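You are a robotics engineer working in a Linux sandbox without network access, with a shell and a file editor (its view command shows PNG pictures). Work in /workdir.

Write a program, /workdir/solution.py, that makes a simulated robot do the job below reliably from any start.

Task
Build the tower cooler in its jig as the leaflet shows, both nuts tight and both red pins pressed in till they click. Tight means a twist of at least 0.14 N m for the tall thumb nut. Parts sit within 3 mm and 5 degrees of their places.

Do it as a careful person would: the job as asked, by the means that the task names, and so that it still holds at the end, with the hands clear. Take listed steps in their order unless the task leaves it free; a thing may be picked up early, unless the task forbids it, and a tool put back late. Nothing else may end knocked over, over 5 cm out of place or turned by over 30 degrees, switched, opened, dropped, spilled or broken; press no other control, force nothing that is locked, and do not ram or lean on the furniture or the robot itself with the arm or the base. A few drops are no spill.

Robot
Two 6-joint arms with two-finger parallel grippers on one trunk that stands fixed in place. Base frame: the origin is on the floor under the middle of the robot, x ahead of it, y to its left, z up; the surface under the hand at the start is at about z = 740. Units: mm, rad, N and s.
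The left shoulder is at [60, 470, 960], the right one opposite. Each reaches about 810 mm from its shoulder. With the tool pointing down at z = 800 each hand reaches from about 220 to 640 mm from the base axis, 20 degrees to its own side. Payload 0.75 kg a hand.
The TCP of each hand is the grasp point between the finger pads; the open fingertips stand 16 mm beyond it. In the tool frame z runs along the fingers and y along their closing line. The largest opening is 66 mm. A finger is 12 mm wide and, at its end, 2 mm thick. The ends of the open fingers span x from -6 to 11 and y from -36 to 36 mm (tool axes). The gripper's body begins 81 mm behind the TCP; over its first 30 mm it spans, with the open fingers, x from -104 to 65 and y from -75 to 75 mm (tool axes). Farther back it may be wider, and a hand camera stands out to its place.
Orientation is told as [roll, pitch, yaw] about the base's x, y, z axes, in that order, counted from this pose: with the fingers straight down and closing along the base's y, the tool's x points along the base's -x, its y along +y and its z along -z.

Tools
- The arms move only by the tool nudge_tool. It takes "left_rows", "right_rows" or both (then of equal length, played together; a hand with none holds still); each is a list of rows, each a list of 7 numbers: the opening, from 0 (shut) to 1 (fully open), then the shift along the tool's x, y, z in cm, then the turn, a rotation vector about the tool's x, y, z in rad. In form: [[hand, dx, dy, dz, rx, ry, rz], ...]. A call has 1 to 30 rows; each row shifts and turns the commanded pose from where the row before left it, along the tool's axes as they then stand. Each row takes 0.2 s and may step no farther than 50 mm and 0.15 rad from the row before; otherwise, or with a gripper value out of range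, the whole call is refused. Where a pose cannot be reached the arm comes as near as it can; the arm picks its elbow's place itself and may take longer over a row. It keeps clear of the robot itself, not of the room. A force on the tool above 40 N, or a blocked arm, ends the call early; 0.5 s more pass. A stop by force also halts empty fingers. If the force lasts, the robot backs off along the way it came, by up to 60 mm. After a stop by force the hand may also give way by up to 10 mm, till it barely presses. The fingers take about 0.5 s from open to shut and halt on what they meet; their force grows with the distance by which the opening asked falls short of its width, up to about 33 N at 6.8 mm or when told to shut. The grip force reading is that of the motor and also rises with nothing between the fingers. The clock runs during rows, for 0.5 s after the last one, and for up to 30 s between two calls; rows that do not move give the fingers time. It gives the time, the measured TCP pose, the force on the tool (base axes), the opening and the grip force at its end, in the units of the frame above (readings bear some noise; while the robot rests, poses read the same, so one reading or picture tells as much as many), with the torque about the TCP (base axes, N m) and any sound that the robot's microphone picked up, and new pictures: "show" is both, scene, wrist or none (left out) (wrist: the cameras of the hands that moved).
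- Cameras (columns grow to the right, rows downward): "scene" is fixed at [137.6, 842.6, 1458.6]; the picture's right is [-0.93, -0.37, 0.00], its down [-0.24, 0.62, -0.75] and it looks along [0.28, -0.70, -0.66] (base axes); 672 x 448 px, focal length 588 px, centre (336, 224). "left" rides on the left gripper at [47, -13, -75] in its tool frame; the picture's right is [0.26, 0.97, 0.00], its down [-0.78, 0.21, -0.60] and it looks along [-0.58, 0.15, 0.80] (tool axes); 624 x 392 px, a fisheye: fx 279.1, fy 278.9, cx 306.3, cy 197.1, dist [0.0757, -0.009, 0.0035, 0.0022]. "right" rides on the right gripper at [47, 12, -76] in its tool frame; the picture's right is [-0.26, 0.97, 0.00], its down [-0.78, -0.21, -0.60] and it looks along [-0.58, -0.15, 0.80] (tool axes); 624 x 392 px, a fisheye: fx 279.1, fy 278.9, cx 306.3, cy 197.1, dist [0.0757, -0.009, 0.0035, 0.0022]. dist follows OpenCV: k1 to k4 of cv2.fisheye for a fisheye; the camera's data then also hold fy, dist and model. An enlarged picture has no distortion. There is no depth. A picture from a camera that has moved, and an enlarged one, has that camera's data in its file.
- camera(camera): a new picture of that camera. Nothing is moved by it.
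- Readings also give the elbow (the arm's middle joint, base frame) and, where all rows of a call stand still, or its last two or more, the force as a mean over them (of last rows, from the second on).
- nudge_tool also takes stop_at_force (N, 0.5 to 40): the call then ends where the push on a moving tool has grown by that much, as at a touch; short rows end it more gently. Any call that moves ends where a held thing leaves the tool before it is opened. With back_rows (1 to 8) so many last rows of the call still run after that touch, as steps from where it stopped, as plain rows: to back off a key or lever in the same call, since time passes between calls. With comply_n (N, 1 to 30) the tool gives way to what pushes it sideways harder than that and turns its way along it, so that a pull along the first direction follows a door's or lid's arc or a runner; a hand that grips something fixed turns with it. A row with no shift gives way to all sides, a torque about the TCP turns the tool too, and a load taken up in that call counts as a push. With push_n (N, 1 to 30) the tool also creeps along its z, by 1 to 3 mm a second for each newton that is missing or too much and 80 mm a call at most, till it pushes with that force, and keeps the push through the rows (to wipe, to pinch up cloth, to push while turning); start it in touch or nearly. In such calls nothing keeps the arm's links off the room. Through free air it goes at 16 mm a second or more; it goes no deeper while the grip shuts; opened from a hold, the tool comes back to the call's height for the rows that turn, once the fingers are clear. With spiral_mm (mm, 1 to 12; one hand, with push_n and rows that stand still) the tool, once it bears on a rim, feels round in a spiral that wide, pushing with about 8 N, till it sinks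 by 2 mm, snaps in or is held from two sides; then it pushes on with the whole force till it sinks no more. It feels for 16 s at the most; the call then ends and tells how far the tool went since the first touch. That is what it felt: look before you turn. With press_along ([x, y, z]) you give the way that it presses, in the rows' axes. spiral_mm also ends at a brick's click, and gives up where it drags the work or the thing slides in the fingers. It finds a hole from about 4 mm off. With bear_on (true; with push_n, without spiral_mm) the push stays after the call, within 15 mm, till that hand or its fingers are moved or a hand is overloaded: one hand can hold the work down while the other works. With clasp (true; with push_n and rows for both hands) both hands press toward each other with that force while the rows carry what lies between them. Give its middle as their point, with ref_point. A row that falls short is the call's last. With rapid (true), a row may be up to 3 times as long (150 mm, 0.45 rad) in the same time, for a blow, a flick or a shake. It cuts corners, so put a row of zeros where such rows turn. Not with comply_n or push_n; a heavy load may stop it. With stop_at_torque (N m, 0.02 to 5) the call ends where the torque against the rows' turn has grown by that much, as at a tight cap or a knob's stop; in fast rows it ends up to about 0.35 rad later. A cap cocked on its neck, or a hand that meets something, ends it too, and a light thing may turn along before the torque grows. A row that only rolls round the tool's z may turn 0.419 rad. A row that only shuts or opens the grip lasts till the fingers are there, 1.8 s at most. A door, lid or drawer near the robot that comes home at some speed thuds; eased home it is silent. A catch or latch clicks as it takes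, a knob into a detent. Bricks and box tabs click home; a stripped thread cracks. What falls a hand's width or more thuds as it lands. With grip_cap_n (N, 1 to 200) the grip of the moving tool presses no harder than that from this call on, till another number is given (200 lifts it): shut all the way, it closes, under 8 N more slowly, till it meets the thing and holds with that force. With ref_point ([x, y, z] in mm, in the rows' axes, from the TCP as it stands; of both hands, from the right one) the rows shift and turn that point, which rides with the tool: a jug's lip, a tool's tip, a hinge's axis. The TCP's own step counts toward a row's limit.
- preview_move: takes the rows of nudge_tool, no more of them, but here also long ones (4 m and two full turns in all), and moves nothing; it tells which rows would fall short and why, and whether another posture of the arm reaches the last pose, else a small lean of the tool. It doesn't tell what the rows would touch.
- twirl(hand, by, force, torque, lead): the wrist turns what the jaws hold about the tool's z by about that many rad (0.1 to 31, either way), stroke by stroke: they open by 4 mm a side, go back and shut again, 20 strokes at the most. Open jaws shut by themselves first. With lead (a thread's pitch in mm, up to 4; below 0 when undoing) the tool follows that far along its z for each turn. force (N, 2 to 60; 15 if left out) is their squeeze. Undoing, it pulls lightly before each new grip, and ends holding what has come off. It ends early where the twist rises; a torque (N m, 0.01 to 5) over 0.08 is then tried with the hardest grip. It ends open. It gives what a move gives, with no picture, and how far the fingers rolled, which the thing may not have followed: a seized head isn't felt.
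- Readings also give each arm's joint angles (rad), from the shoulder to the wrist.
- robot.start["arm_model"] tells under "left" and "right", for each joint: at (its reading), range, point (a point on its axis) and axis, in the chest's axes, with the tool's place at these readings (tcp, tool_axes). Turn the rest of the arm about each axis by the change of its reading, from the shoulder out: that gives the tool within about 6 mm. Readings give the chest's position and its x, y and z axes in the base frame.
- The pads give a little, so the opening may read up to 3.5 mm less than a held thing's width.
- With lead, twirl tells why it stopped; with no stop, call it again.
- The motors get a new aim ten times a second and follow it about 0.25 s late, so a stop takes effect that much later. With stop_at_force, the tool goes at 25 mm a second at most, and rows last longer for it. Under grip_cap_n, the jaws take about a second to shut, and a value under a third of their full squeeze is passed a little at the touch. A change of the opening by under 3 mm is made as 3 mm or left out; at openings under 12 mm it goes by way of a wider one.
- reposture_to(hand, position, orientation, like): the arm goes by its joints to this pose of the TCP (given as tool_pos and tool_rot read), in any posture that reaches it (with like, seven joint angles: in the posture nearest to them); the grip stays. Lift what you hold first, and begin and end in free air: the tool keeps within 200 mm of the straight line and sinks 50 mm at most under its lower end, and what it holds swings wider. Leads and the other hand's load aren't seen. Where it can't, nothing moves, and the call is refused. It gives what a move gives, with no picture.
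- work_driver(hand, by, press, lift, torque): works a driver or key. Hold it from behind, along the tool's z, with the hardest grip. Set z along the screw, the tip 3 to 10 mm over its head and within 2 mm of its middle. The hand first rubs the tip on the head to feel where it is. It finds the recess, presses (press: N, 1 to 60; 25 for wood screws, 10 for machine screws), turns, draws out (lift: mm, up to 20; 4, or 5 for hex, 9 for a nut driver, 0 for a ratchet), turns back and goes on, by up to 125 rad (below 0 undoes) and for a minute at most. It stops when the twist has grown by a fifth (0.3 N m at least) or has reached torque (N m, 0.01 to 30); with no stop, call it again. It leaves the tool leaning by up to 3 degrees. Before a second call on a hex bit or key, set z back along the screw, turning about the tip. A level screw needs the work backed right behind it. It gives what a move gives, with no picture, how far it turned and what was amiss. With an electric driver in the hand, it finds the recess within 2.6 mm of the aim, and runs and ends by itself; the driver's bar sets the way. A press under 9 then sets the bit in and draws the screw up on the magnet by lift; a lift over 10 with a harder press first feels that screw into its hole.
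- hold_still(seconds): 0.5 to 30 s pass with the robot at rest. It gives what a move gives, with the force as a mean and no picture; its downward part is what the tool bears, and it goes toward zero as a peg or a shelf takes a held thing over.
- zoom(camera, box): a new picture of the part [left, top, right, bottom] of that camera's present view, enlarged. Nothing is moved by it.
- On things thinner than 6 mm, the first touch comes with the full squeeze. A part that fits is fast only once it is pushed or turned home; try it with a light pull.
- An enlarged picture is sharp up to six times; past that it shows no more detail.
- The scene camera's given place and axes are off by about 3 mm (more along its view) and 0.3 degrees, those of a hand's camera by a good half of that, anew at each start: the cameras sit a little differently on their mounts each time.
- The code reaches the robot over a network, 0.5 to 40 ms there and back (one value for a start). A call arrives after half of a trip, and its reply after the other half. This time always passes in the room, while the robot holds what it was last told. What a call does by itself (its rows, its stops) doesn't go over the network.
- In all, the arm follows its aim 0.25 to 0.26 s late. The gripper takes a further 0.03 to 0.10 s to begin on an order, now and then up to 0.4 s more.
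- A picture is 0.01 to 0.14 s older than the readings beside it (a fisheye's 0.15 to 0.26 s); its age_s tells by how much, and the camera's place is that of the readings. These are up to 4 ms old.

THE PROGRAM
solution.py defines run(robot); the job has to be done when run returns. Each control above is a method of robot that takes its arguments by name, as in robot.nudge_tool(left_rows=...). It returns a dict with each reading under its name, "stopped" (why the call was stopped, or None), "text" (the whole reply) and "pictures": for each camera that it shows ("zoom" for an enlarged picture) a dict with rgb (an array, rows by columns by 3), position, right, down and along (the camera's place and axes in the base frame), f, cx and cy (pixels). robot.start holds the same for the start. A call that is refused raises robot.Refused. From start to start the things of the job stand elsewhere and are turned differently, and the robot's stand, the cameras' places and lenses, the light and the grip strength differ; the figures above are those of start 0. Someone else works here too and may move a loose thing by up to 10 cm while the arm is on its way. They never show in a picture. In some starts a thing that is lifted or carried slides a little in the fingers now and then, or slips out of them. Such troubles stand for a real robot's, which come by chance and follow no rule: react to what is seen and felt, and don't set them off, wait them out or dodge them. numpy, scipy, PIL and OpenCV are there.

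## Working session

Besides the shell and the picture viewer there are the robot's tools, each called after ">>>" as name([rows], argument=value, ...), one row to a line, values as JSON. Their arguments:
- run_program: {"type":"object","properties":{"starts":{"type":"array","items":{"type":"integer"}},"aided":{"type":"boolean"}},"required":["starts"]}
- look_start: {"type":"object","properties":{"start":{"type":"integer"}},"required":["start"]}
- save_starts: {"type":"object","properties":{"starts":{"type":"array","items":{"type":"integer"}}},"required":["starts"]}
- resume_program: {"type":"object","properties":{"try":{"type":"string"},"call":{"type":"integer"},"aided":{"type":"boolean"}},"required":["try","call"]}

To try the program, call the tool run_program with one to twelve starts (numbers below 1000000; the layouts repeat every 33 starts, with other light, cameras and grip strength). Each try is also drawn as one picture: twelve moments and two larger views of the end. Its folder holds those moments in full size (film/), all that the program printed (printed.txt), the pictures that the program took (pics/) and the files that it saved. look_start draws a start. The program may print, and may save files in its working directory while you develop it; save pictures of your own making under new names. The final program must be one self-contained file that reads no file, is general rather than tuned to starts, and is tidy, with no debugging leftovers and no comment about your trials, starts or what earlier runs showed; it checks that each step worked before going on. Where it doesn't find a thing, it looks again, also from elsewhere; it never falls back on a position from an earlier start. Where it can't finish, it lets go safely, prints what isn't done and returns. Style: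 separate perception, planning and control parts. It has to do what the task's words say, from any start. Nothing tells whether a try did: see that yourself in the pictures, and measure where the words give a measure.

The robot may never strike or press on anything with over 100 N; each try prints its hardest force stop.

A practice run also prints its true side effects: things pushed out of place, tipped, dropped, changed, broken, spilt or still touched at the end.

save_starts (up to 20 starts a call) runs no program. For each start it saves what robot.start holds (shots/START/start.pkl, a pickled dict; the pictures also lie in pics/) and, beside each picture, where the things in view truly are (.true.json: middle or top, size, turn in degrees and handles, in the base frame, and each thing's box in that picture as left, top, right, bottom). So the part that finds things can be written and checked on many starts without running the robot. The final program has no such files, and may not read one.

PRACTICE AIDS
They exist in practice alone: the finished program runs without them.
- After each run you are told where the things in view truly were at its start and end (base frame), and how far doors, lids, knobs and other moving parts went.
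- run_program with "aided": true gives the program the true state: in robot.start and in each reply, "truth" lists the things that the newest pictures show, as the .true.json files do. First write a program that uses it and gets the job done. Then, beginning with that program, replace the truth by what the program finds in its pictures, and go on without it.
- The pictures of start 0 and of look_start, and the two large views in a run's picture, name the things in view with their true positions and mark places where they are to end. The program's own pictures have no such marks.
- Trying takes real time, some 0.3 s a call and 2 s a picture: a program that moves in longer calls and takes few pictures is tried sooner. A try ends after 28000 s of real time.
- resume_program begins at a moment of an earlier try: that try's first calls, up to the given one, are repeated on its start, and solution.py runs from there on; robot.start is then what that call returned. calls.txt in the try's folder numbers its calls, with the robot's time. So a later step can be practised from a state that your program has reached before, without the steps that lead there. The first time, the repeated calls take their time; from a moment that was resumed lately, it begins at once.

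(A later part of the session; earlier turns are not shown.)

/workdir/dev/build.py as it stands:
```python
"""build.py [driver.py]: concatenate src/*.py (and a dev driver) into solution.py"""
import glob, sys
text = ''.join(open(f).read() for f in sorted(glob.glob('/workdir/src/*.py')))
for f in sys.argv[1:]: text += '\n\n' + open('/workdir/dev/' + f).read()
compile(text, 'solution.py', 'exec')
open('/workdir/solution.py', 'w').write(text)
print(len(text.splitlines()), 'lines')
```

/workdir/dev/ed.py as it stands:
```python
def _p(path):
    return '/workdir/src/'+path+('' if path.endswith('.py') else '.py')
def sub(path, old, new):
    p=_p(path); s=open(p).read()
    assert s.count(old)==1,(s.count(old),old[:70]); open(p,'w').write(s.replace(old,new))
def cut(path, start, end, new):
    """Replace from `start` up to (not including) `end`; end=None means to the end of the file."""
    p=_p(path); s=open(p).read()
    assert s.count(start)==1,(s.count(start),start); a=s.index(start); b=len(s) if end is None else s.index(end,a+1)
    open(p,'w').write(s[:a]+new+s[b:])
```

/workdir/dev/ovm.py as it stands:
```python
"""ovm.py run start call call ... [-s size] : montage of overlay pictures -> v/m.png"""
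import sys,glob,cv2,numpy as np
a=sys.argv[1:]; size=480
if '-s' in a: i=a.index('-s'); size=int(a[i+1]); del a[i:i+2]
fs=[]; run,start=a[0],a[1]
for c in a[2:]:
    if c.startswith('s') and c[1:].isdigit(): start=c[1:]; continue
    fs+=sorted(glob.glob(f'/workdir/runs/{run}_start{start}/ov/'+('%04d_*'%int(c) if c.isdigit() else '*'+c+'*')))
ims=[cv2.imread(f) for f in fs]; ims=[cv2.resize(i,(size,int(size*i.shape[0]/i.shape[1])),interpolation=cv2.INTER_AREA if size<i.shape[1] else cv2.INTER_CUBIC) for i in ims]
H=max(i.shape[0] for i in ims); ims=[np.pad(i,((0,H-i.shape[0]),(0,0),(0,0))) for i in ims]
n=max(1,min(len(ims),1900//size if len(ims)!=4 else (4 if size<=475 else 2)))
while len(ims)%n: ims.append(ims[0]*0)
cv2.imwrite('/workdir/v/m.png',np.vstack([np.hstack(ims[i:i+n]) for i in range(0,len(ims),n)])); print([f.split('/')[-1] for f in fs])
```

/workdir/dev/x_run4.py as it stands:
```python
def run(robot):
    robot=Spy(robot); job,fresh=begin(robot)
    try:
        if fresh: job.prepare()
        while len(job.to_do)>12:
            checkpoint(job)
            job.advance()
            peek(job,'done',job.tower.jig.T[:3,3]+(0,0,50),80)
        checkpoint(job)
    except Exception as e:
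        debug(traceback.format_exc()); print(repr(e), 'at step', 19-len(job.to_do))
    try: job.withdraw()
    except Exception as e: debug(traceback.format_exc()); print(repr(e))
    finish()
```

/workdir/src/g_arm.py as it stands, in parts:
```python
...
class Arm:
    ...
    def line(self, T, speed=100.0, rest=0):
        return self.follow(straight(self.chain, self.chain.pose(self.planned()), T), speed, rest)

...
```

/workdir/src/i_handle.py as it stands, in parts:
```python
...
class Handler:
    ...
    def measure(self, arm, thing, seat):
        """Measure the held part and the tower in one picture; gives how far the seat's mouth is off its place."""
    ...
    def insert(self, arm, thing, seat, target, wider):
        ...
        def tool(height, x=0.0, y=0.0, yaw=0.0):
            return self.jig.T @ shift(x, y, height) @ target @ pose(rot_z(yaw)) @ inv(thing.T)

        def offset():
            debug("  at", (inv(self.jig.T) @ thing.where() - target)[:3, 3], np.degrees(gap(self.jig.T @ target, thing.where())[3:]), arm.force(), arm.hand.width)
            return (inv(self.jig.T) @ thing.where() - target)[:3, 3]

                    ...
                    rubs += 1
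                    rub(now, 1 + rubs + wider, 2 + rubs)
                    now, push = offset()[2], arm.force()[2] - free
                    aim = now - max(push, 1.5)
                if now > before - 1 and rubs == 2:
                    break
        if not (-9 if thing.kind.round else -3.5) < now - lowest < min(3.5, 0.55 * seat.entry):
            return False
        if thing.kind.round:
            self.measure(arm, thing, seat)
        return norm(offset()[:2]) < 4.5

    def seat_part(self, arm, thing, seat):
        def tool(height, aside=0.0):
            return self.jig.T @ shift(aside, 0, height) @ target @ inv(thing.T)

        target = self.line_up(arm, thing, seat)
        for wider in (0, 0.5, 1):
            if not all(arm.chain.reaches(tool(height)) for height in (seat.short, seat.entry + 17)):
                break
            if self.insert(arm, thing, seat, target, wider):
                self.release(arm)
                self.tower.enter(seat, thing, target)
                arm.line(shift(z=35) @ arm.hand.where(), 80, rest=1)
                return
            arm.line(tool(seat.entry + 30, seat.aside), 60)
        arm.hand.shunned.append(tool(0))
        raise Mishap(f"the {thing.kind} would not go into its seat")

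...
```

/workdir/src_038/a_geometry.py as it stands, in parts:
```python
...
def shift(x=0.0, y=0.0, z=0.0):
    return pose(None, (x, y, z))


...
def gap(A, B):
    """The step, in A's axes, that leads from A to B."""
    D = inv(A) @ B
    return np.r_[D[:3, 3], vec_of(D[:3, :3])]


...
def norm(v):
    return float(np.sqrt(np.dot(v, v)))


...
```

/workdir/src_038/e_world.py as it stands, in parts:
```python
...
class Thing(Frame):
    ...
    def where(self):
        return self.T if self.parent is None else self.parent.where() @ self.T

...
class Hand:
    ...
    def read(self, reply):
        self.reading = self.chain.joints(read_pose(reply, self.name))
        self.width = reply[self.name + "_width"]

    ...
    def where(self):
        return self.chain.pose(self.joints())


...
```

```bash
cd /workdir; cut -c1-200 runs/039_start181/log.txt | grep -v "eased\|  at \|centre" | head -90; ls runs/039_start181/ov | head -80
```

```text
[321 0] RESUMED 13
[321 0] CHECKPOINT 6 call 321 cpu 3 wall 861
[321 0] MOVE thumb nut [ 670.96 -336.31  751.01] right relay 21.0 [ 386.53 -136.53  751.  ] lean 18.0 100.0
[324 480] blob [284. 292.] 539 thumb nut 0.52 0.52 [ 665. -322.]
[324 480] second opinion 0.53 (0.52, np.float64(2.0), 2)
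[324 480] pick fit thumb nut 0.53 394 [ 0.   3.8  2.6 -1.4  0.1 -0. ]
[330 486] gripped 20.5 28.9 [ 1.1 -0.7 -0.1  0.1 -0.1  0.3]
[332 487] widely 0.54 0.63
[332 487] load fit 0.63 308 [ 1.5 -0.4 -1.   0.8 -0.8  1.8]
[339 499] MOVE thumb nut [ 373.71 -124.47  751.  ] right relay 20.0 [390. -85. 740.] lean 40.0 50.0
[341 510] blob [319. 318.] 479 thumb nut 0.57 0.57 [ 382. -135.]
[341 510] second opinion 0.57 (0.57, np.float64(0.0), 0)
[341 510] pick fit thumb nut 0.57 391 [ 0.1 -0.4  1.6 -0.3 -0.   0. ]
[347 515] gripped 20.5 29.3 [-0.3  0.1  0.8 -0.   0.1 -0.3]
[349 516] load fit 0.72 320 [-1.3 -0.6  0.1 -0.   1.2 -0.7]
[350 519] EXTRA nudge_tool {'stopped in row 11 (right hand)': 'the held thing left the tool; the commanded pose is now the measured one'}
[350 519] STOPPED nudge_tool stopped in row 11 (right hand): the held thing left the tool; the commanded pose is now the measured one
[351 520] TROUBLE Mishap('the thumb nut slipped out of the right hand') 
[355 526] gone red pin [349.97 -22.98 747.05]
[355 526] blob [317. 210.] 505 thumb nut 0.51 0.57 [334. -47.]
[355 526] blob [307.  63.] 305 red pin 0.84 0.84 [298.   9.]
[355 526] look aluminium pack [ 0.   -0.01  0.01] [0.01 0.01]
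[355 526] look aluminium pack [-0.02 -0.01  0.04] [0.08 0.01]
[355 526] look aluminium pack [-0.03  0.    0.02] [0.01 0.05 0.01]
[355 526] look aluminium pack [ 0.   -0.01  0.01] [0.01 0.01]
[355 526] look cover [-0.65  0.04  0.88] [0.97 0.8 ]
[355 526] look copper pack [-0.04  0.4   0.03] [0.03 0.04 0.03]
[355 526] look aluminium pack [ 0.   -0.02  0.01] [0.01]
[355 526] look copper pack [-0.13  0.4   0.09] [0.01 0.09 0.19]
[355 526] MOVE thumb nut [346.95 -55.18 749.99] right direct 20.2 lean 48.0 31.0
[357 536] blob [321. 357.] 221 thumb nut 0.17 0.48 [334. -44.]
[357 536] second opinion 0.44 None
[357 536] pick fit thumb nut 0.44 334 [-0.1  2.4 -0.7  0.1  0.  -0. ]
[363 542] gripped 20.5 28.9 [ 0.3  1.1  1.2 -0.3 -0.3  0.2]
[366 548] load fit 0.53 151 [ 2.  -0.  -3.8  1.2  1.4 -0.3]
[366 548] jig fit 0.53 131 [507.99   4.83 740.1 ]
[366 548]   guide 0.55 100 [-0.32  0.47  0.15]
[370 550] load fit 0.54 150 [ 0.6  0.2 -1.3  0.1  0.4  0.4]
[370 550] jig fit 0.52 128 [507.92   4.71 740.1 ]
[370 550]   guide 0.55 119 [-0.43  0.39  0.16]
[378 556] widely 0.54 0.62
[378 556] load fit 0.62 164 [-2.9 -0.2 -0.5 -1.  10.5 -1.2]
[378 556] jig fit 0.48 108 [507.96   4.79 740.1 ]
[378 556]   guide 0.53 108 [-0.46  0.12  0.15]
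[381 560] jig fit 0.49 224 [507.93   4.8  740.1 ]
[381 560] seated fit 0.28 127 [0.  0.  6.3 0.  0.  0. ]
[383 563] jig fit 0.61 396 [507.92   4.81 740.1 ]
[383 563] seated fit 0.35 152 [0. 0. 3. 0. 0. 0.]
[385 570] jig fit 0.64 468 [507.9    4.81 740.1 ]
[385 570] seated fit 0.26 175 [ 0.  0. 12.  0.  0.  0.]
[388 578] jig fit 0.63 497 [507.95   4.75 740.1 ]
[388 578] seated fit 0.32 142 [0. 0. 0. 0. 0. 0.]
[390 581] jig fit 0.63 500 [508.08   4.54 740.09]
[390 581] seated fit 0.3 143 [0. 0. 0. 0. 0. 0.]
[390 581] TROUBLE Misplaced('the thumb nut is not where it was') 
[394 587] blob [57. 50.] 187 thumb nut 0.2 0.21 [ 522. -215.]
[394 587] look aluminium pack [ 0.   -0.01  0.01] [0.01 0.01]
[394 587] look aluminium pack [-0.02 -0.01  0.04] [0.08 0.01]
[394 587] look aluminium pack [-0.03  0.    0.02] [0.01 0.05 0.01]
[394 587] look aluminium pack [0.   0.02 0.02] [0.01 0.01 0.06]
[394 587] look cover [-0.65  0.04  0.88] [0.97 0.8 ]
[394 587] look copper pack [-0.04  0.4   0.03] [0.03 0.04 0.03]
[394 587] look aluminium pack [ 0.   -0.02  0.01] [0.01]
[394 587] look copper pack [-0.13  0.4   0.09] [0.01 0.09 0.19]
[399 598] examined [ 517.9  -217.72  765.8 ] [(thumb nut, np.float64(0.19), array([ 557.08, -230.  ,  791.81]), array([-0.86, -0.16, -0.48]))]
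[402 614] look aluminium pack [ 0.   -0.01  0.01] [0.01 0.01]
[402 614] look aluminium pack [-0.02 -0.01  0.04] [0.08 0.01]
[402 614] look aluminium pack [-0.02 -0.01  0.02] [0.01 0.05 0.01 0.  ]
[402 614] look aluminium pack [0.   0.02 0.02] [0.01 0.01 0.06]
[402 614] look cover [-0.65  0.04  0.88] [0.97 0.8 ]
[402 614] look copper pack [-0.04  0.4   0.03] [0.03 0.04 0.03]
[402 614] look aluminium pack [ 0.   -0.02  0.01] [0.01]
[402 614] look copper pack [-0.13  0.4   0.09] [0.01 0.09 0.19]
[406 619] examined [564.18   5.06 806.99] [(thumb nut, np.float64(0.33), array([550.04,   6.73, 789.57]), array([ 0.9 , -0.17,  0.41]))]
[410 632] examined [508.15   4.27 810.94] [(thumb nut, np.float64(0.25), array([542.54,  20.59, 807.02]), array([-0.31, -0.79,  0.53]))]
[412 645] look aluminium pack [ 0.   -0.01  0.01] [0.01 0.01 0.01]
[412 645] look aluminium pack [-0.01  0.    0.03] [0.08 0.01 0.01]
[412 645] look aluminium pack [-0.02 -0.02  0.02] [0.01 0.05 0.01 0.   0.01]
[412 645] look aluminium pack [0.   0.02 0.02] [0.01 0.01 0.06]
[412 645] look cover [-0.65  0.04  0.88] [0.97 0.8 ]
[412 645] look copper pack [-0.03  0.4   0.05] [0.03 0.04 0.03 0.1 ]
[412 645] look aluminium pack [ 0.   -0.02  0.01] [0.01]
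[412 645] look copper pack [-0.1   0.4   0.08] [0.01 0.09 0.19 0.03]
[416 652] examined [374.47 207.86 752.23] [(thumb nut, np.float64(0.08), array([418.78, 181.4 , 753.59]), array([ 0.82, -0.53,  0.19]))]
[418 664] look aluminium pack [ 0.   -0.01  0.01] [0.01 0.01 0.01 0.01]
[418 664] look aluminium pack [-0.01  0.    0.03] [0.08 0.01 0.01]
[418 664] look aluminium pack [-0.01  0.    0.02] [0.01 0.05 0.01 0.   0.01 0.03]
[418 664] look aluminium pack [0.   0.02 0.02] [0.01 0.01 0.06 0.03]
[418 664] look cover [-0.65  0.04  0.88] [0.97 0.8 ]
[418 664] look copper pack [-0.03  0.4   0.04] [0.03 0.04 0.03 0.1  0.02]
0324_pick1.jpg
0341_pick2.jpg
0355_scan3.jpg
0357_pick4.jpg
0366_over5.jpg
0370_over6.jpg
0378_over7.jpg
0381_seated8.jpg
0383_seated9.jpg
0385_seated0.jpg
0388_seated1.jpg
0390_seated2.jpg
0394_scan3.jpg
0399_examine4.jpg
0399_examine5.jpg
0402_scan6.jpg
0406_examine7.jpg
0406_examine8.jpg
0410_examine0.jpg
0410_examine9.jpg
0412_scan1.jpg
0416_examine2.jpg
0416_examine3.jpg
0418_scan4.jpg
0420_scan5.jpg
0422_scan6.jpg
0425_scan7.jpg
0427_scan8.jpg
0430_scan9.jpg
0432_scan0.jpg
0436_scan1.jpg
0440_examine2.jpg
0440_examine3.jpg
0444_examine4.jpg
0444_examine5.jpg
0446_scan6.jpg
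0450_examine7.jpg
0450_examine8.jpg
0454_examine0.jpg
0454_examine9.jpg
0458_examine1.jpg
0458_examine2.jpg
0460_scan3.jpg
0464_examine4.jpg
0464_examine5.jpg
0466_scan6.jpg
0470_examine7.jpg
0470_examine8.jpg
0473_scan9.jpg
0477_examine0.jpg
0477_examine1.jpg
0481_examine2.jpg
0481_examine3.jpg
0483_scan4.jpg
0487_examine5.jpg
0487_examine6.jpg
0489_scan7.jpg
0493_examine8.jpg
0493_examine9.jpg
0495_scan0.jpg
0499_examine1.jpg
0499_examine2.jpg
0502_scan3.jpg
0506_examine4.jpg
0506_examine5.jpg
0511_examine6.jpg
0511_examine7.jpg
0514_scan8.jpg
0518_examine0.jpg
0518_examine9.jpg
0520_scan1.jpg
0522_scan2.jpg
0525_scan3.jpg
0527_scan4.jpg
0530_scan5.jpg
0532_scan6.jpg
0536_scan7.jpg
0540_examine8.jpg
0540_examine9.jpg
0544_examine0.jpg
```

View /workdir/runs/039_start181/film.png

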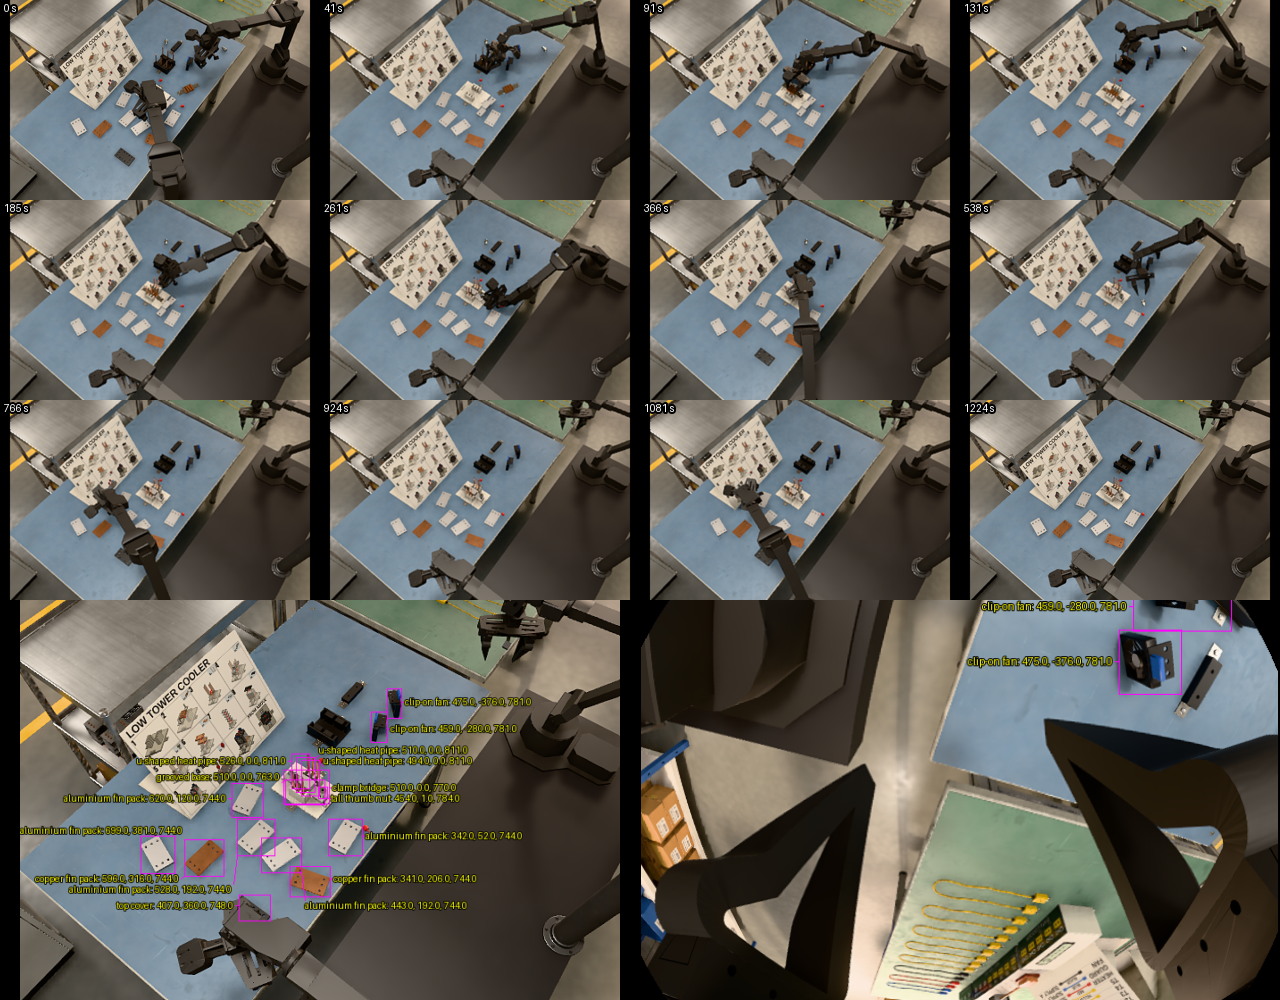

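```bash
cd /workdir; awk '$1>="[363" && $1<="[381"' runs/039_start181/log.txt | grep "  at \|rubbed\|load fit" | cut -c1-170; python3 dev/ovm.py 039 181 370 378 381 383 385 388 390 406 -s 400
```

```text
[366 548] load fit 0.53 151 [ 2.  -0.  -3.8  1.2  1.4 -0.3]
[368 550]   at [ 0.2  -0.34 20.9 ] [0.06 0.25 0.09] [1.  0.5 1.1] 20.5
[369 550]   at [ 0.29 -1.02 15.92] [-0.03  0.14 -0.11] [0.7 2.  0.8] 20.5
[370 550] load fit 0.54 150 [ 0.6  0.2 -1.3  0.1  0.4  0.4]
[371 552]   at [ 0.89 -1.35 14.05] [-0.07  0.16 -0.12] [ 4.9  5.5 -2.3] 20.5
[372 553]   at [ 0.77 -1.51 10.19] [-0.01 -0.01 -0.3 ] [1.3 1.4 1.5] 20.5
[373 553]   at [-0.2  -1.67  6.54] [-0.06  0.27 -0.33] [-2.  -1.7  0.8] 20.5
[374 554]   at [-0.86 -1.84  2.21] [-0.27  0.44 -0.04] [-4.1 -3.8  2.3] 20.5
[375 555]   at [-0.24 -0.64  2.35] [-0.16  0.16  0.03] [-0.6 -2.3  1.6] 20.5
[376 556]   at [1.47 1.79 1.77] [ 0.19 -0.63  0.27] [1.1 1.1 2.4] 20.5
[377 556]   at [2.17 2.56 1.54] [ 0.3  -1.03  0.29] [1.6 1.8 6.2] 20.5
[378 556] load fit 0.62 164 [-2.9 -0.2 -0.5 -1.  10.5 -1.2]
[378 556]   at [-4.04  1.15  1.39] [1.58 9.53 0.06] [1.6 1.8 6.2] 20.5
['0370_over6.jpg', '0378_over7.jpg', '0381_seated8.jpg', '0383_seated9.jpg', '0385_seated0.jpg', '0388_seated1.jpg', '0390_seated2.jpg', '0406_examine7.jpg', '0406_examine8.jpg']
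```

View /workdir/v/m.png

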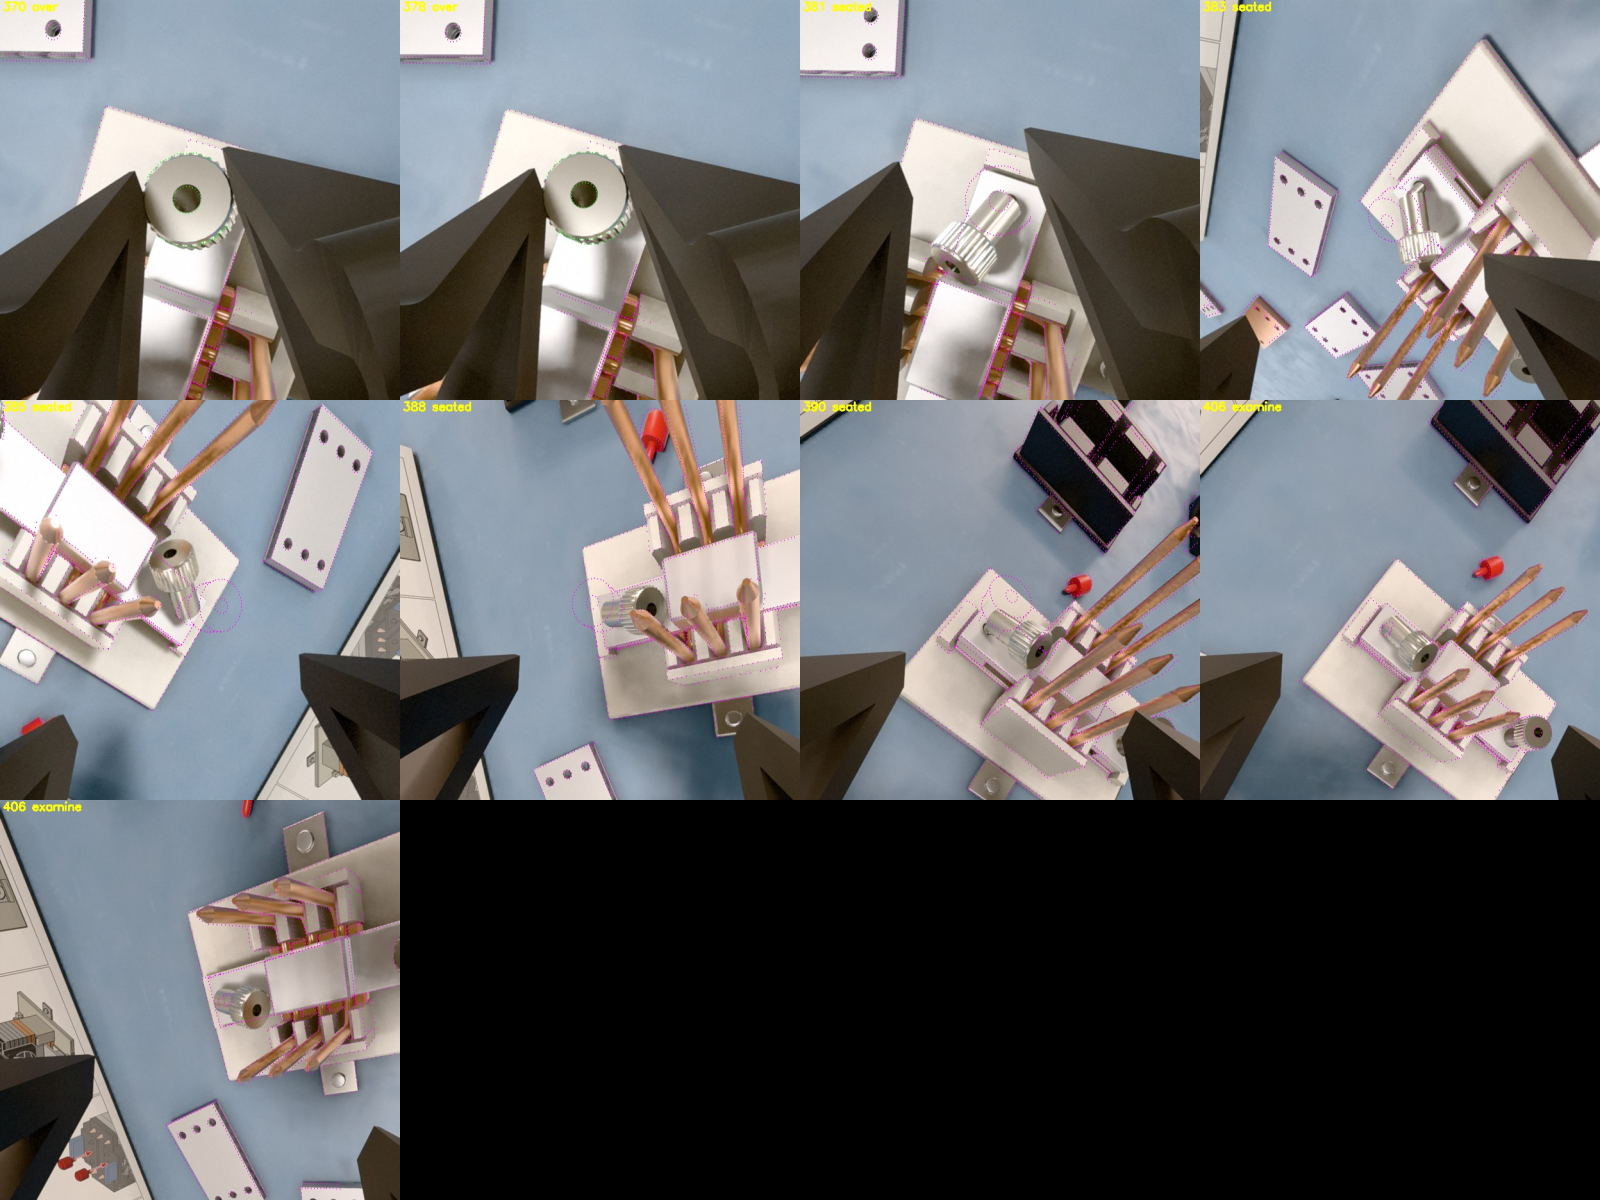

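```bash
cd /workdir; cat > /tmp/d6.py <<'E'
import glob,re,os,numpy as np
np.set_printoptions(precision=1,suppress=True,linewidth=200)
rows=[]
for f in sorted(glob.glob('/workdir/runs/03[0-9]_start*/log.txt')):
    L=open(f).read().split('\n'); step=-1
    for i,l in enumerate(L):
        if 'CHECKPOINT' in l: step=int(l.split()[3])
        if step in(5,6,17,18) and '  at ' in l:
            call=l.split()[0]
            prev=[p for p in L[max(0,i-8):i] if p.split() and p.split()[0]==call and 'load fit' in p]
            if not prev: continue
            v=[np.array(x.split(),float) for x in re.findall(r'\[([^\]]*)\]',l)[1:]]
            before=[p for p in L[max(0,i-12):i] if '  at ' in p][-1]
            vb=[np.array(x.split(),float) for x in re.findall(r'\[([^\]]*)\]',before)[1:]]
            nxt=[p for p in L[i+1:i+40] if 'seated fit' in p or '  at ' in p or 'TROUBLE' in p][:1]
            s=nxt[0].split(']',1)[1][:60] if nxt else ''
            rows.append((step in(5,6),np.hypot(*v[0][:2]),np.hypot(*v[1][:2]),os.path.basename(os.path.dirname(f)),step,vb[0],v[0],prev[-1].split()[4],s))
for nut in (1,0):
    R=[r for r in rows if r[0]==nut]; print('nut' if nut else 'pin',len(R),'lateral pct',np.percentile([r[1] for r in R],[50,75,90]),'tilt',np.percentile([r[2] for r in R],[50,75,90]))
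    for r in sorted(R,key=lambda r:-r[1]):
        if r[1]>2.4 or r[2]>5: print('  %.1f %.1f'%r[1:3],*r[3:])
E
python3 /tmp/d6.py
```

```text
nut 131 lateral pct [0.9 1.3 1.7] tilt [0.9 1.3 2. ]
  4.2 9.7 039_start181 6 [2.2 2.6 1.5] [-4.   1.1  1.4] 0.62  seated fit 0.28 127 [0.  0.  6.3 0.  0.  0. ]
  3.2 1.2 038_start214 6 [ 2.4  1.7 -3.2] [ 2.4  2.2 -4.1] 0.65  seated fit 0.59 193 [0.7 1.9 5.7 0.4 0.5 0.2]
  2.8 0.0 035_start115 5 [ 2.9 -0.3  1.3] [2.8 0.3 0.1] 0.74  seated fit 0.68 236 [-0.3  0.1  6.5  0.3 -0.1 -0.1]
  2.6 1.1 031_start39 5 [0.2 2.4 1.6] [ 0.8  2.5 -0. ] 0.71  seated fit 0.72 251 [-0.2  0.3  6.6 -0.1  0.2 -0.6]
  1.6 7.3 035_start105 5 [-0.6  2.6  2.1] [0.5 1.5 0.8] 0.77  seated fit 0.72 218 [0.4 0.2 6.4 0.6 0.6 0. ]
  0.8 5.2 036_start105 5 [-0.5  2.5  2. ] [0.3 0.7 0.5] 0.73  seated fit 0.76 213 [-0.1  0.1  6.6 -0.2 -0.9 -0.2]
pin 121 lateral pct [0.8 1.1 1.6] tilt [1.4 2.3 3.1]
  2.8 0.7 038_start247 18 [-0.6  3.2  3.2] [-0.8  2.7  1.3] 0.7  seated fit 0.9 89 [ 0.5  0.4  4.5  2.  -2.3  0.5]
  2.6 20.1 038_start115 17 [-0.1 -1.9  2.2] [0.6 2.5 1.9] 0.74  seated fit 0.87 89 [  2.3  -0.4   4.3   0.1 -16.6   0.5]
  1.3 5.2 034_start73 18 [0.6 1.7 2.1] [-0.9  1.   1.8] 0.83  seated fit 0.85 90 [ 0.2  0.8  4.   0.9 -3.6  0.1]
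  1.2 5.0 038_start151 17 [1.6 1.  1.7] [-0.9  0.7  3.4] 0.91  seated fit 0.88 91 [ 0.5  0.2  4.8 -0.  -3.2  0.5]
  1.0 7.2 031_start39 17 [-0.5 -0.6  1.5] [0.8 0.7 0.7] 0.88  seated fit 0.85 95 [ 0.2 -0.2  3.8 -0.3 -2.9  0. ]
  1.0 7.7 038_start115 17 [-1.4  0.   1.3] [-0.1 -1.   0.8] 0.74  seated fit 0.86 96 [ 0.2 -0.   3.5 -2.6  0.   0. ]
```

```bash
cd /workdir; cat > /tmp/e.py <<'E'
from ed import *
sub('i_handle','''        if thing.kind.round:
            self.measure(arm, thing, seat)
        return norm(offset()[:2]) < 4.5
''','''        if thing.kind.round:
            self.measure(arm, thing, seat)
        tilt = norm(gap(self.jig.T @ target, thing.where())[3:5])
        return norm(offset()[:2]) + 14 * tilt * thing.kind.round < 4.5
''')
sub('i_handle','''            arm.line(tool(seat.entry + 30, seat.aside), 60)
''','''            if thing.kind.round:
                arm.line(shift(z=12) @ arm.hand.where(), 40)
            arm.line(tool(seat.entry + 30, seat.aside), 60)
''')
E
cd dev; PYTHONPATH=. python3 /tmp/e.py; cd ..; python3 dev/build.py x_dbg.py x_run4.py
```

```text
3295 lines
```

>>> resume_program(try="038_start181", call=321)

```text
start 181: the program ran to its end; ended at 2315 s after 1694 calls; force stops 0; side effects: none; picture: runs/040_start181/film.png
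truly, at the start (base frame, mm): grooved base middle [377.0, -148.0, 755.0], turned -25.0 degrees; u-shaped heat pipe middle [543.0, -200.0, 799.0], turned -90.0 degrees; u-shaped heat pipe middle [581.0, -200.0, 799.0], turned -90.0 degrees; u-shaped heat pipe middle [617.0, -200.0, 799.0], turned -90.0 degrees; clamp bridge middle [406.0, 19.0, 758.0], turned -3.0 degrees; copper fin pack middle [596.0, 316.0, 744.0], turned 86.0 degrees; copper fin pack middle [341.0, 206.0, 744.0], turned -164.0 degrees; aluminium fin pack middle [342.0, 52.0, 744.0], turned 96.0 degrees; aluminium fin pack middle [620.0, 120.0, 744.0], turned 105.0 degrees; aluminium fin pack middle [699.0, 381.0, 744.0], turned 161.0 degrees; aluminium fin pack middle [528.0, 192.0, 744.0], turned -94.0 degrees; aluminium fin pack middle [443.0, 192.0, 744.0], turned 74.0 degrees; top cover middle [407.0, 360.0, 748.0], turned -179.0 degrees; clip-on fan middle [459.0, -280.0, 781.0], turned 115.0 degrees; clip-on fan middle [475.0, -376.0, 781.0], turned -47.0 degrees; tall thumb nut middle [361.0, -511.0, 751.0], turned -17.0 degrees
truly, at the end (base frame, mm): grooved base middle [510.0, 0.0, 763.0], turned -90.0 degrees; u-shaped heat pipe middle [526.0, 0.0, 811.0], turned -90.0 degrees; u-shaped heat pipe middle [495.0, 0.0, 811.0], turned -90.0 degrees; u-shaped heat pipe middle [510.0, 0.0, 811.0], turned -90.0 degrees; clamp bridge middle [510.0, 0.0, 770.0], turned -90.0 degrees; copper fin pack middle [596.0, 316.0, 744.0], turned 86.0 degrees; copper fin pack middle [341.0, 206.0, 744.0], turned -164.0 degrees; aluminium fin pack middle [342.0, 52.0, 744.0], turned 96.0 degrees; aluminium fin pack middle [620.0, 120.0, 744.0], turned 105.0 degrees; aluminium fin pack middle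 [699.0, 381.0, 744.0], turned 161.0 degrees; aluminium fin pack middle [528.0, 192.0, 744.0], turned -94.0 degrees; aluminium fin pack middle [443.0, 192.0, 744.0], turned 74.0 degrees; top cover middle [407.0, 360.0, 748.0], turned -179.0 degrees; clip-on fan middle [459.0, -280.0, 781.0], turned 115.0 degrees; clip-on fan middle [475.0, -376.0, 781.0], turned -47.0 degrees; tall thumb nut middle [454.0, 0.0, 784.0], turned 123.0 degrees
the nut has not become tight; trying again
the nut has not become tight; trying again
the nut has not become tight; trying again
the nut has not become tight; trying again
the nut has not become tight; trying again
the nut has not become tight; trying again
the nut has not become tight; trying again
the nut has not become tight; trying again
the nut has not become tight; trying again
the nut has not become tight; trying again
Stuck('the nut has not become tight') at step 6
```

```bash
cd /workdir; grep -v "eased\|  at \|centre\|wrung\|look \|blob\|jig fit" runs/040_start181/log.txt | cut -c1-200 | sed -n 12,70p; grep wrung runs/040_start181/log.txt | head -40 | cut -c1-150
```

```text
[349 518] load fit 0.69 317 [-0.7 -0.6  0.1  0.1  0.5 -0.4]
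[356 530] MOVE thumb nut [385.15 -69.06 756.3 ] left direct 17.1 lean 31.0 31.0
[360 544] second opinion 0.43 (0.43, np.float64(0.0), 0)
[360 544] pick fit thumb nut 0.43 341 [ 0.9 -0.4 -0.  -0.   0.  -4.2]
[366 549] gripped 21.0 29.1 [ 0.3 -0.6  0.5  0.   0.1  0.1]
[369 553] load fit 0.58 165 [ 1.  -0.  -1.4  0.1 -0.5  1.3]
[369 553]   guide 0.65 96 [-0.34  0.6   0.14]
[373 556] load fit 0.58 158 [ 0.3 -0.1 -0.5 -0.1 -0.3  0.3]
[373 556]   guide 0.61 105 [-0.26  0.74  0.11]
[380 560] load fit 0.65 145 [ 0.1  0.  -0.4  0.1  0.2 -0. ]
[380 560]   guide 0.53 96 [-0.36  0.76  0.08]
[383 563] seated fit 0.64 183 [ 0.4  0.2  5.  -0.1 -0.9 -0.2]
[383 563] stroke 31 584 2 2.2310796573233236
[383 563] screw left 20.0 28.062611452050252 586.8229170992147
[385 566] pick fit thumb nut 0.6 229 [-0.1 -0.2 -0.2 -0.3  0.2 -0.1]
[795 1113] twists -2.37 0.07 [ 0.13  0.18  0.01  0.08  0.1  -0.07  0.11  0.06 -0.    0.08  0.14  0.04  0.1   0.13 -0.09  0.11  0.08 -0.06  0.16  0.13 -0.07  0.11  0.05 -0.06  0.11  0.08 -0.04  0.09  0
[798 1119] gauge [(0.68, np.float64(-0.1)), (0.68, np.float64(0.1)), (0.36, np.float64(4.7)), (0.34, np.float64(5.5))]
[798 1119] nut height -0.05003387143935356
[798 1119] stroke 31 584 2 2.2310796573233236
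[798 1119] screw left 20.0 28.076892379426845 586.9736381586774
[800 1124] pick fit thumb nut 0.59 229 [ 0.1 -0.2 -0.  -0.2 -0.1 -0. ]
[1011 1392] twists -4.01 0.07 [ 0.02  0.05  0.03  0.06  0.07  0.03  0.03  0.04  0.04  0.02  0.    0.05 -0.01 -0.02 -0.05  0.07  0.02 -0.01 -0.04 -0.05 -0.03 -0.09 -0.06  0.02 -0.1  -0.02  0.03 -0.02 -
[1013 1393] pick fit thumb nut 0.6 229 [ 0.2 -0.3 -0.  -0.1 -0.1  0.1]
[1227 1648] twists -7.41 0.07 [ 0.02  0.05  0.03  0.06  0.07  0.03  0.03  0.04  0.04  0.02  0.    0.05 -0.01 -0.02 -0.05  0.07  0.02 -0.01 -0.04 -0.05 -0.03 -0.09 -0.06  0.02 -0.1  -0.02  0.03 -0.02 -
 -0.04 -0.07 -0.02 -0.   -0.03  0.01 -0.08  0.02  0.11 -0.02 -0.03  0.01 -0.05  0.02  0.04 -0.01 -0.02  0.09  0.03 -0.03  0.08  0.02  0.07  0.09 -0.01 -0.05  0.09  0.06  0.04  0.07  0.02  0.03  0.09
  0.05  0.03  0.08 -0.    0.04  0.08  0.07  0.03  0.11  0.09 -0.01  0.08  0.07  0.04  0.13  0.1   0.02  0.12  0.04  0.04  0.11  0.02  0.11  0.13]
[1229 1650] pick fit thumb nut 0.58 229 [ 0.2 -0.1 -0.  -0.1 -0.1 -0.1]
[1241 1660] twists -7.41 0.07 [ 0.02  0.05  0.03  0.06  0.07  0.03  0.03  0.04  0.04  0.02  0.    0.05 -0.01 -0.02 -0.05  0.07  0.02 -0.01 -0.04 -0.05 -0.03 -0.09 -0.06  0.02 -0.1  -0.02  0.03 -0.02 -
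 -0.04 -0.07 -0.02 -0.   -0.03  0.01 -0.08  0.02  0.11 -0.02 -0.03  0.01 -0.05  0.02  0.04 -0.01 -0.02  0.09  0.03 -0.03  0.08  0.02  0.07  0.09 -0.01 -0.05  0.09  0.06  0.04  0.07  0.02  0.03  0.09
  0.05  0.03  0.08 -0.    0.04  0.08  0.07  0.03  0.11  0.09 -0.01  0.08  0.07  0.04  0.13  0.1   0.02  0.12  0.04  0.04  0.11  0.02  0.11  0.13]
[1243 1661] pick fit thumb nut 0.59 227 [-0.   0.1 -0.  -0.1 -0.1  0. ]
[1253 1670] twists -7.41 0.07 [ 0.02  0.05  0.03  0.06  0.07  0.03  0.03  0.04  0.04  0.02  0.    0.05 -0.01 -0.02 -0.05  0.07  0.02 -0.01 -0.04 -0.05 -0.03 -0.09 -0.06  0.02 -0.1  -0.02  0.03 -0.02 -
 -0.04 -0.07 -0.02 -0.   -0.03  0.01 -0.08  0.02  0.11 -0.02 -0.03  0.01 -0.05  0.02  0.04 -0.01 -0.02  0.09  0.03 -0.03  0.08  0.02  0.07  0.09 -0.01 -0.05  0.09  0.06  0.04  0.07  0.02  0.03  0.09
  0.05  0.03  0.08 -0.    0.04  0.08  0.07  0.03  0.11  0.09 -0.01  0.08  0.07  0.04  0.13  0.1   0.02  0.12  0.04  0.04  0.11  0.02  0.11  0.13]
[1255 1671] pick fit thumb nut 0.6 228 [-0.   0.  -0.  -0.1 -0.1 -0. ]
[1268 1682] twists -7.41 0.07 [ 0.02  0.05  0.03  0.06  0.07  0.03  0.03  0.04  0.04  0.02  0.    0.05 -0.01 -0.02 -0.05  0.07  0.02 -0.01 -0.04 -0.05 -0.03 -0.09 -0.06  0.02 -0.1  -0.02  0.03 -0.02 -
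 -0.04 -0.07 -0.02 -0.   -0.03  0.01 -0.08  0.02  0.11 -0.02 -0.03  0.01 -0.05  0.02  0.04 -0.01 -0.02  0.09  0.03 -0.03  0.08  0.02  0.07  0.09 -0.01 -0.05  0.09  0.06  0.04  0.07  0.02  0.03  0.09
  0.05  0.03  0.08 -0.    0.04  0.08  0.07  0.03  0.11  0.09 -0.01  0.08  0.07  0.04  0.13  0.1   0.02  0.12  0.04  0.04  0.11  0.02  0.11  0.13]
[1270 1683] pick fit thumb nut 0.62 227 [-0.   0.  -0.  -0.1 -0.  -0. ]
[1285 1696] twists -7.41 0.07 [ 0.02  0.05  0.03  0.06  0.07  0.03  0.03  0.04  0.04  0.02  0.    0.05 -0.01 -0.02 -0.05  0.07  0.02 -0.01 -0.04 -0.05 -0.03 -0.09 -0.06  0.02 -0.1  -0.02  0.03 -0.02 -
 -0.04 -0.07 -0.02 -0.   -0.03  0.01 -0.08  0.02  0.11 -0.02 -0.03  0.01 -0.05  0.02  0.04 -0.01 -0.02  0.09  0.03 -0.03  0.08  0.02  0.07  0.09 -0.01 -0.05  0.09  0.06  0.04  0.07  0.02  0.03  0.09
  0.05  0.03  0.08 -0.    0.04  0.08  0.07  0.03  0.11  0.09 -0.01  0.08  0.07  0.04  0.13  0.1   0.02  0.12  0.04  0.04  0.11  0.02  0.11  0.13]
[1286 1698] TROUBLE Mishap('the nut has not become tight') 
[1289 1700] seated fit 0.62 201 [-0.2  0.2  4.4 -0.8 -0.9 -0.1]
[1289 1700] stroke 31 584 2 2.1149004997562675
[1289 1700] screw left 20.0 29.069247837160525 583.8163968969867
[1291 1702] pick fit thumb nut 0.57 217 [ 0.3 -0.1 -1.7 -0.  -0.1  0. ]
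[1302 1712] twists -7.41 0.07 [ 0.02  0.05  0.03  0.06  0.07  0.03  0.03  0.04  0.04  0.02  0.    0.05 -0.01 -0.02 -0.05  0.07  0.02 -0.01 -0.04 -0.05 -0.03 -0.09 -0.06  0.02 -0.1  -0.02  0.03 -0.02 -
 -0.04 -0.07 -0.02 -0.   -0.03  0.01 -0.08  0.02  0.11 -0.02 -0.03  0.01 -0.05  0.02  0.04 -0.01 -0.02  0.09  0.03 -0.03  0.08  0.02  0.07  0.09 -0.01 -0.05  0.09  0.06  0.04  0.07  0.02  0.03  0.09
  0.05  0.03  0.08 -0.    0.04  0.08  0.07  0.03  0.11  0.09 -0.01  0.08  0.07  0.04  0.13  0.1   0.02  0.12  0.04  0.04  0.11  0.02  0.11  0.13]
[1304 1713] pick fit thumb nut 0.62 223 [ 0.1 -0.1 -0.8 -0.2  0.  -0.2]
[1315 1722] twists -7.41 0.07 [ 0.02  0.05  0.03  0.06  0.07  0.03  0.03  0.04  0.04  0.02  0.    0.05 -0.01 -0.02 -0.05  0.07  0.02 -0.01 -0.04 -0.05 -0.03 -0.09 -0.06  0.02 -0.1  -0.02  0.03 -0.02 -
 -0.04 -0.07 -0.02 -0.   -0.03  0.01 -0.08  0.02  0.11 -0.02 -0.03  0.01 -0.05  0.02  0.04 -0.01 -0.02  0.09  0.03 -0.03  0.08  0.02  0.07  0.09 -0.01 -0.05  0.09  0.06  0.04  0.07  0.02  0.03  0.09
  0.05  0.03  0.08 -0.    0.04  0.08  0.07  0.03  0.11  0.09 -0.01  0.08  0.07  0.04  0.13  0.1   0.02  0.12  0.04  0.04  0.11  0.02  0.11  0.13]
[1317 1724] pick fit thumb nut 0.62 223 [ 0.  -0.  -0.5 -0.   0.1  0.1]
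[1327 1732] twists -7.41 0.07 [ 0.02  0.05  0.03  0.06  0.07  0.03  0.03  0.04  0.04  0.02  0.    0.05 -0.01 -0.02 -0.05  0.07  0.02 -0.01 -0.04 -0.05 -0.03 -0.09 -0.06  0.02 -0.1  -0.02  0.03 -0.02 -
 -0.04 -0.07 -0.02 -0.   -0.03  0.01 -0.08  0.02  0.11 -0.02 -0.03  0.01 -0.05  0.02  0.04 -0.01 -0.02  0.09  0.03 -0.03  0.08  0.02  0.07  0.09 -0.01 -0.05  0.09  0.06  0.04  0.07  0.02  0.03  0.09
  0.05  0.03  0.08 -0.    0.04  0.08  0.07  0.03  0.11  0.09 -0.01  0.08  0.07  0.04  0.13  0.1   0.02  0.12  0.04  0.04  0.11  0.02  0.11  0.13]
[1329 1733] pick fit thumb nut 0.61 225 [ 0.  -0.  -0.4 -0.   0.  -0. ]
[396 576] wrung 6.3 20 0.045 20.8 15.7 [ 5.5 -4.4 -0.2] False [-0.24 -0.16  0.69]
[398 579] wrung 6.25 20 0.037 21.2 17.1 [ 1.3 -0.6 -0.3] False [-1.05 -0.76  0.87]
[400 583] wrung 6.21 20 0.077 20.8 15.4 [-1.4  2.5  0.5] False [-0.52 -0.31  0.22]
[402 586] wrung 6.16 20 0.018 21.2 16.7 [ 4.7 -4.8  1.7] False [ 1.35  0.17 -0.53]
[404 589] wrung 6.11 20 0.071 20.8 15.7 [ 0.9 -0.4 -0.2] False [ 0.34  0.02 -0.42]
[406 594] wrung 6.07 20 0.086 21.0 16.4 [0.4 0.4 0.2] False [ 2.1   0.69 -2.48]
[408 597] wrung 6.02 20 0.092 20.8 15.3 [1.8 1.1 0.3] False [ 3.72  1.26 -3.14]
[410 600] wrung 5.97 20 -0.024 21.0 16.3 [ 1.2 -1.9  4.9] False [ 3.02  1.32 -2.38]
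[412 603] wrung 5.93 20 0.066 20.8 16.4 [ 7.1 -6.2  4.4] False [ 2.25  0.84 -1.44]
[414 607] wrung 5.88 20 0.002 21.0 16.9 [-2.2  1.8  0. ] False [ 0.62  0.38 -1.92]
[416 610] wrung 5.83 20 0.081 20.8 16.5 [-2.9  2.7  0. ] False [ 0.11 -0.23 -0.31]
[418 613] wrung 5.79 20 0.081 21.0 17.5 [ 0.6 -1.6  0.6] False [ 0.34  0.47 -0.7 ]
[420 616] wrung 5.74 20 0.041 20.8 16.2 [ 2.  -2.4  1.3] False [ 1.49  0.17 -1.21]
[422 620] wrung 5.69 20 0.049 21.0 15.9 [ 0.4 -0.4 -0.4] False [ 1.64  0.19 -1.48]
[424 623] wrung 5.65 20 0.022 20.8 15.9 [ 3.4 -2.7  6.3] False [ 2.48  0.06 -1.04]
[426 626] wrung 5.6 20 0.069 21.0 16.5 [-2.2  2.4 -0.4] False [ 0.21 -0.59  0.06]
[428 630] wrung 5.55 20 0.05 21.0 16.1 [ 3.  -3.2 -0.8] False [-1.27 -0.67  1.52]
[430 633] wrung 5.51 20 0.076 20.8 15.2 [-2.5  2.6  0.4] False [-2.02 -0.8   0.79]
[432 636] wrung 5.46 20 0.055 21.2 16.8 [-6.9  6.6  0. ] False [-0.7  -0.13 -1.08]
[434 639] wrung 5.41 20 0.071 20.8 15.9 [-1.6  2.3  0.6] False [ 0.94 -0.17 -0.9 ]
[436 643] wrung 5.37 20 0.097 21.2 16.6 [-1.   0.6 -0.9] False [-0.72 -0.57  0.47]
[438 646] wrung 5.32 20 0.101 20.8 16.5 [-1.4  1.3 -0.3] False [-0.29 -0.43 -0.21]
[440 648] wrung 5.27 20 0.109 20.8 29.0 [ 3.8 -3.7 -0.3] False [-0.88 -0.32  0.3 ]
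[442 652] wrung 5.23 20 0.095 20.5 29.1 [-2.8  4.4 -0.4] False [ 0.1   0.08 -0.49]
[444 654] wrung 5.18 20 0.042 20.8 29.3 [0.4 0.5 0.7] False [-0.5  -0.45  0.15]
[446 657] wrung 5.13 20 0.087 20.5 29.3 [-1.4  2.2  0.3] False [ 1.91  0.1  -1.12]
[448 660] wrung 5.09 20 0.071 20.8 29.3 [ 0.5 -0.2 -0.7] False [ 1.62  0.19 -0.68]
[450 662] wrung 5.04 20 0.092 20.5 28.9 [ 2.2 -1.6 -0.7] False [ 2.35  0.67 -0.59]
[452 665] wrung 5.0 20 0.105 20.8 29.2 [ 0.8 -0.1  2.7] False [ 0.75  0.32 -1.03]
[454 668] wrung 4.95 20 0.061 21.0 29.1 [-3.9  3.1  0.1] False [-0.59 -0.45  0.33]
[456 671] wrung 4.9 20 0.041 20.5 29.1 [ 2.9 -3.1  0.5] False [-0.39  0.06 -0.21]
[458 673] wrung 4.86 20 -0.003 21.0 28.5 [ 5.1 -4.3  2.8] False [-0.05 -0.02  0.46]
[460 676] wrung 4.81 20 0.097 20.5 29.1 [-0.5  1.2  0.3] False [-1.57 -0.65  1.13]
[462 679] wrung 4.76 20 0.09 21.0 29.4 [-2.4  1.6  0. ] False [-1.63 -0.91  0.17]
[464 682] wrung 4.72 20 0.065 20.5 29.4 [ 4.2 -2.2  0.9] False [ 0.62  0.33 -0.2 ]
[466 684] wrung 4.67 20 0.107 21.0 28.4 [-2.2  3.2 -0.5] False [-0.1  -0.06 -0.18]
[468 687] wrung 4.62 20 0.083 20.5 29.3 [-0.8  0.4 -0.7] False [ 0.07 -0.04 -0.06]
[470 689] wrung 4.58 20 0.028 21.0 28.9 [-2.1  2.7  0. ] False [ 1.64  0.12 -1.59]
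[472 692] wrung 4.53 20 0.03 20.5 28.6 [ 5.  -4.5  5.9] False [ 1.7  -0.04 -0.33]
[474 694] wrung 4.48 20 0.122 20.8 28.9 [-3.5  4.2  0.9] False [ 0.55  0.4  -1.02]
```

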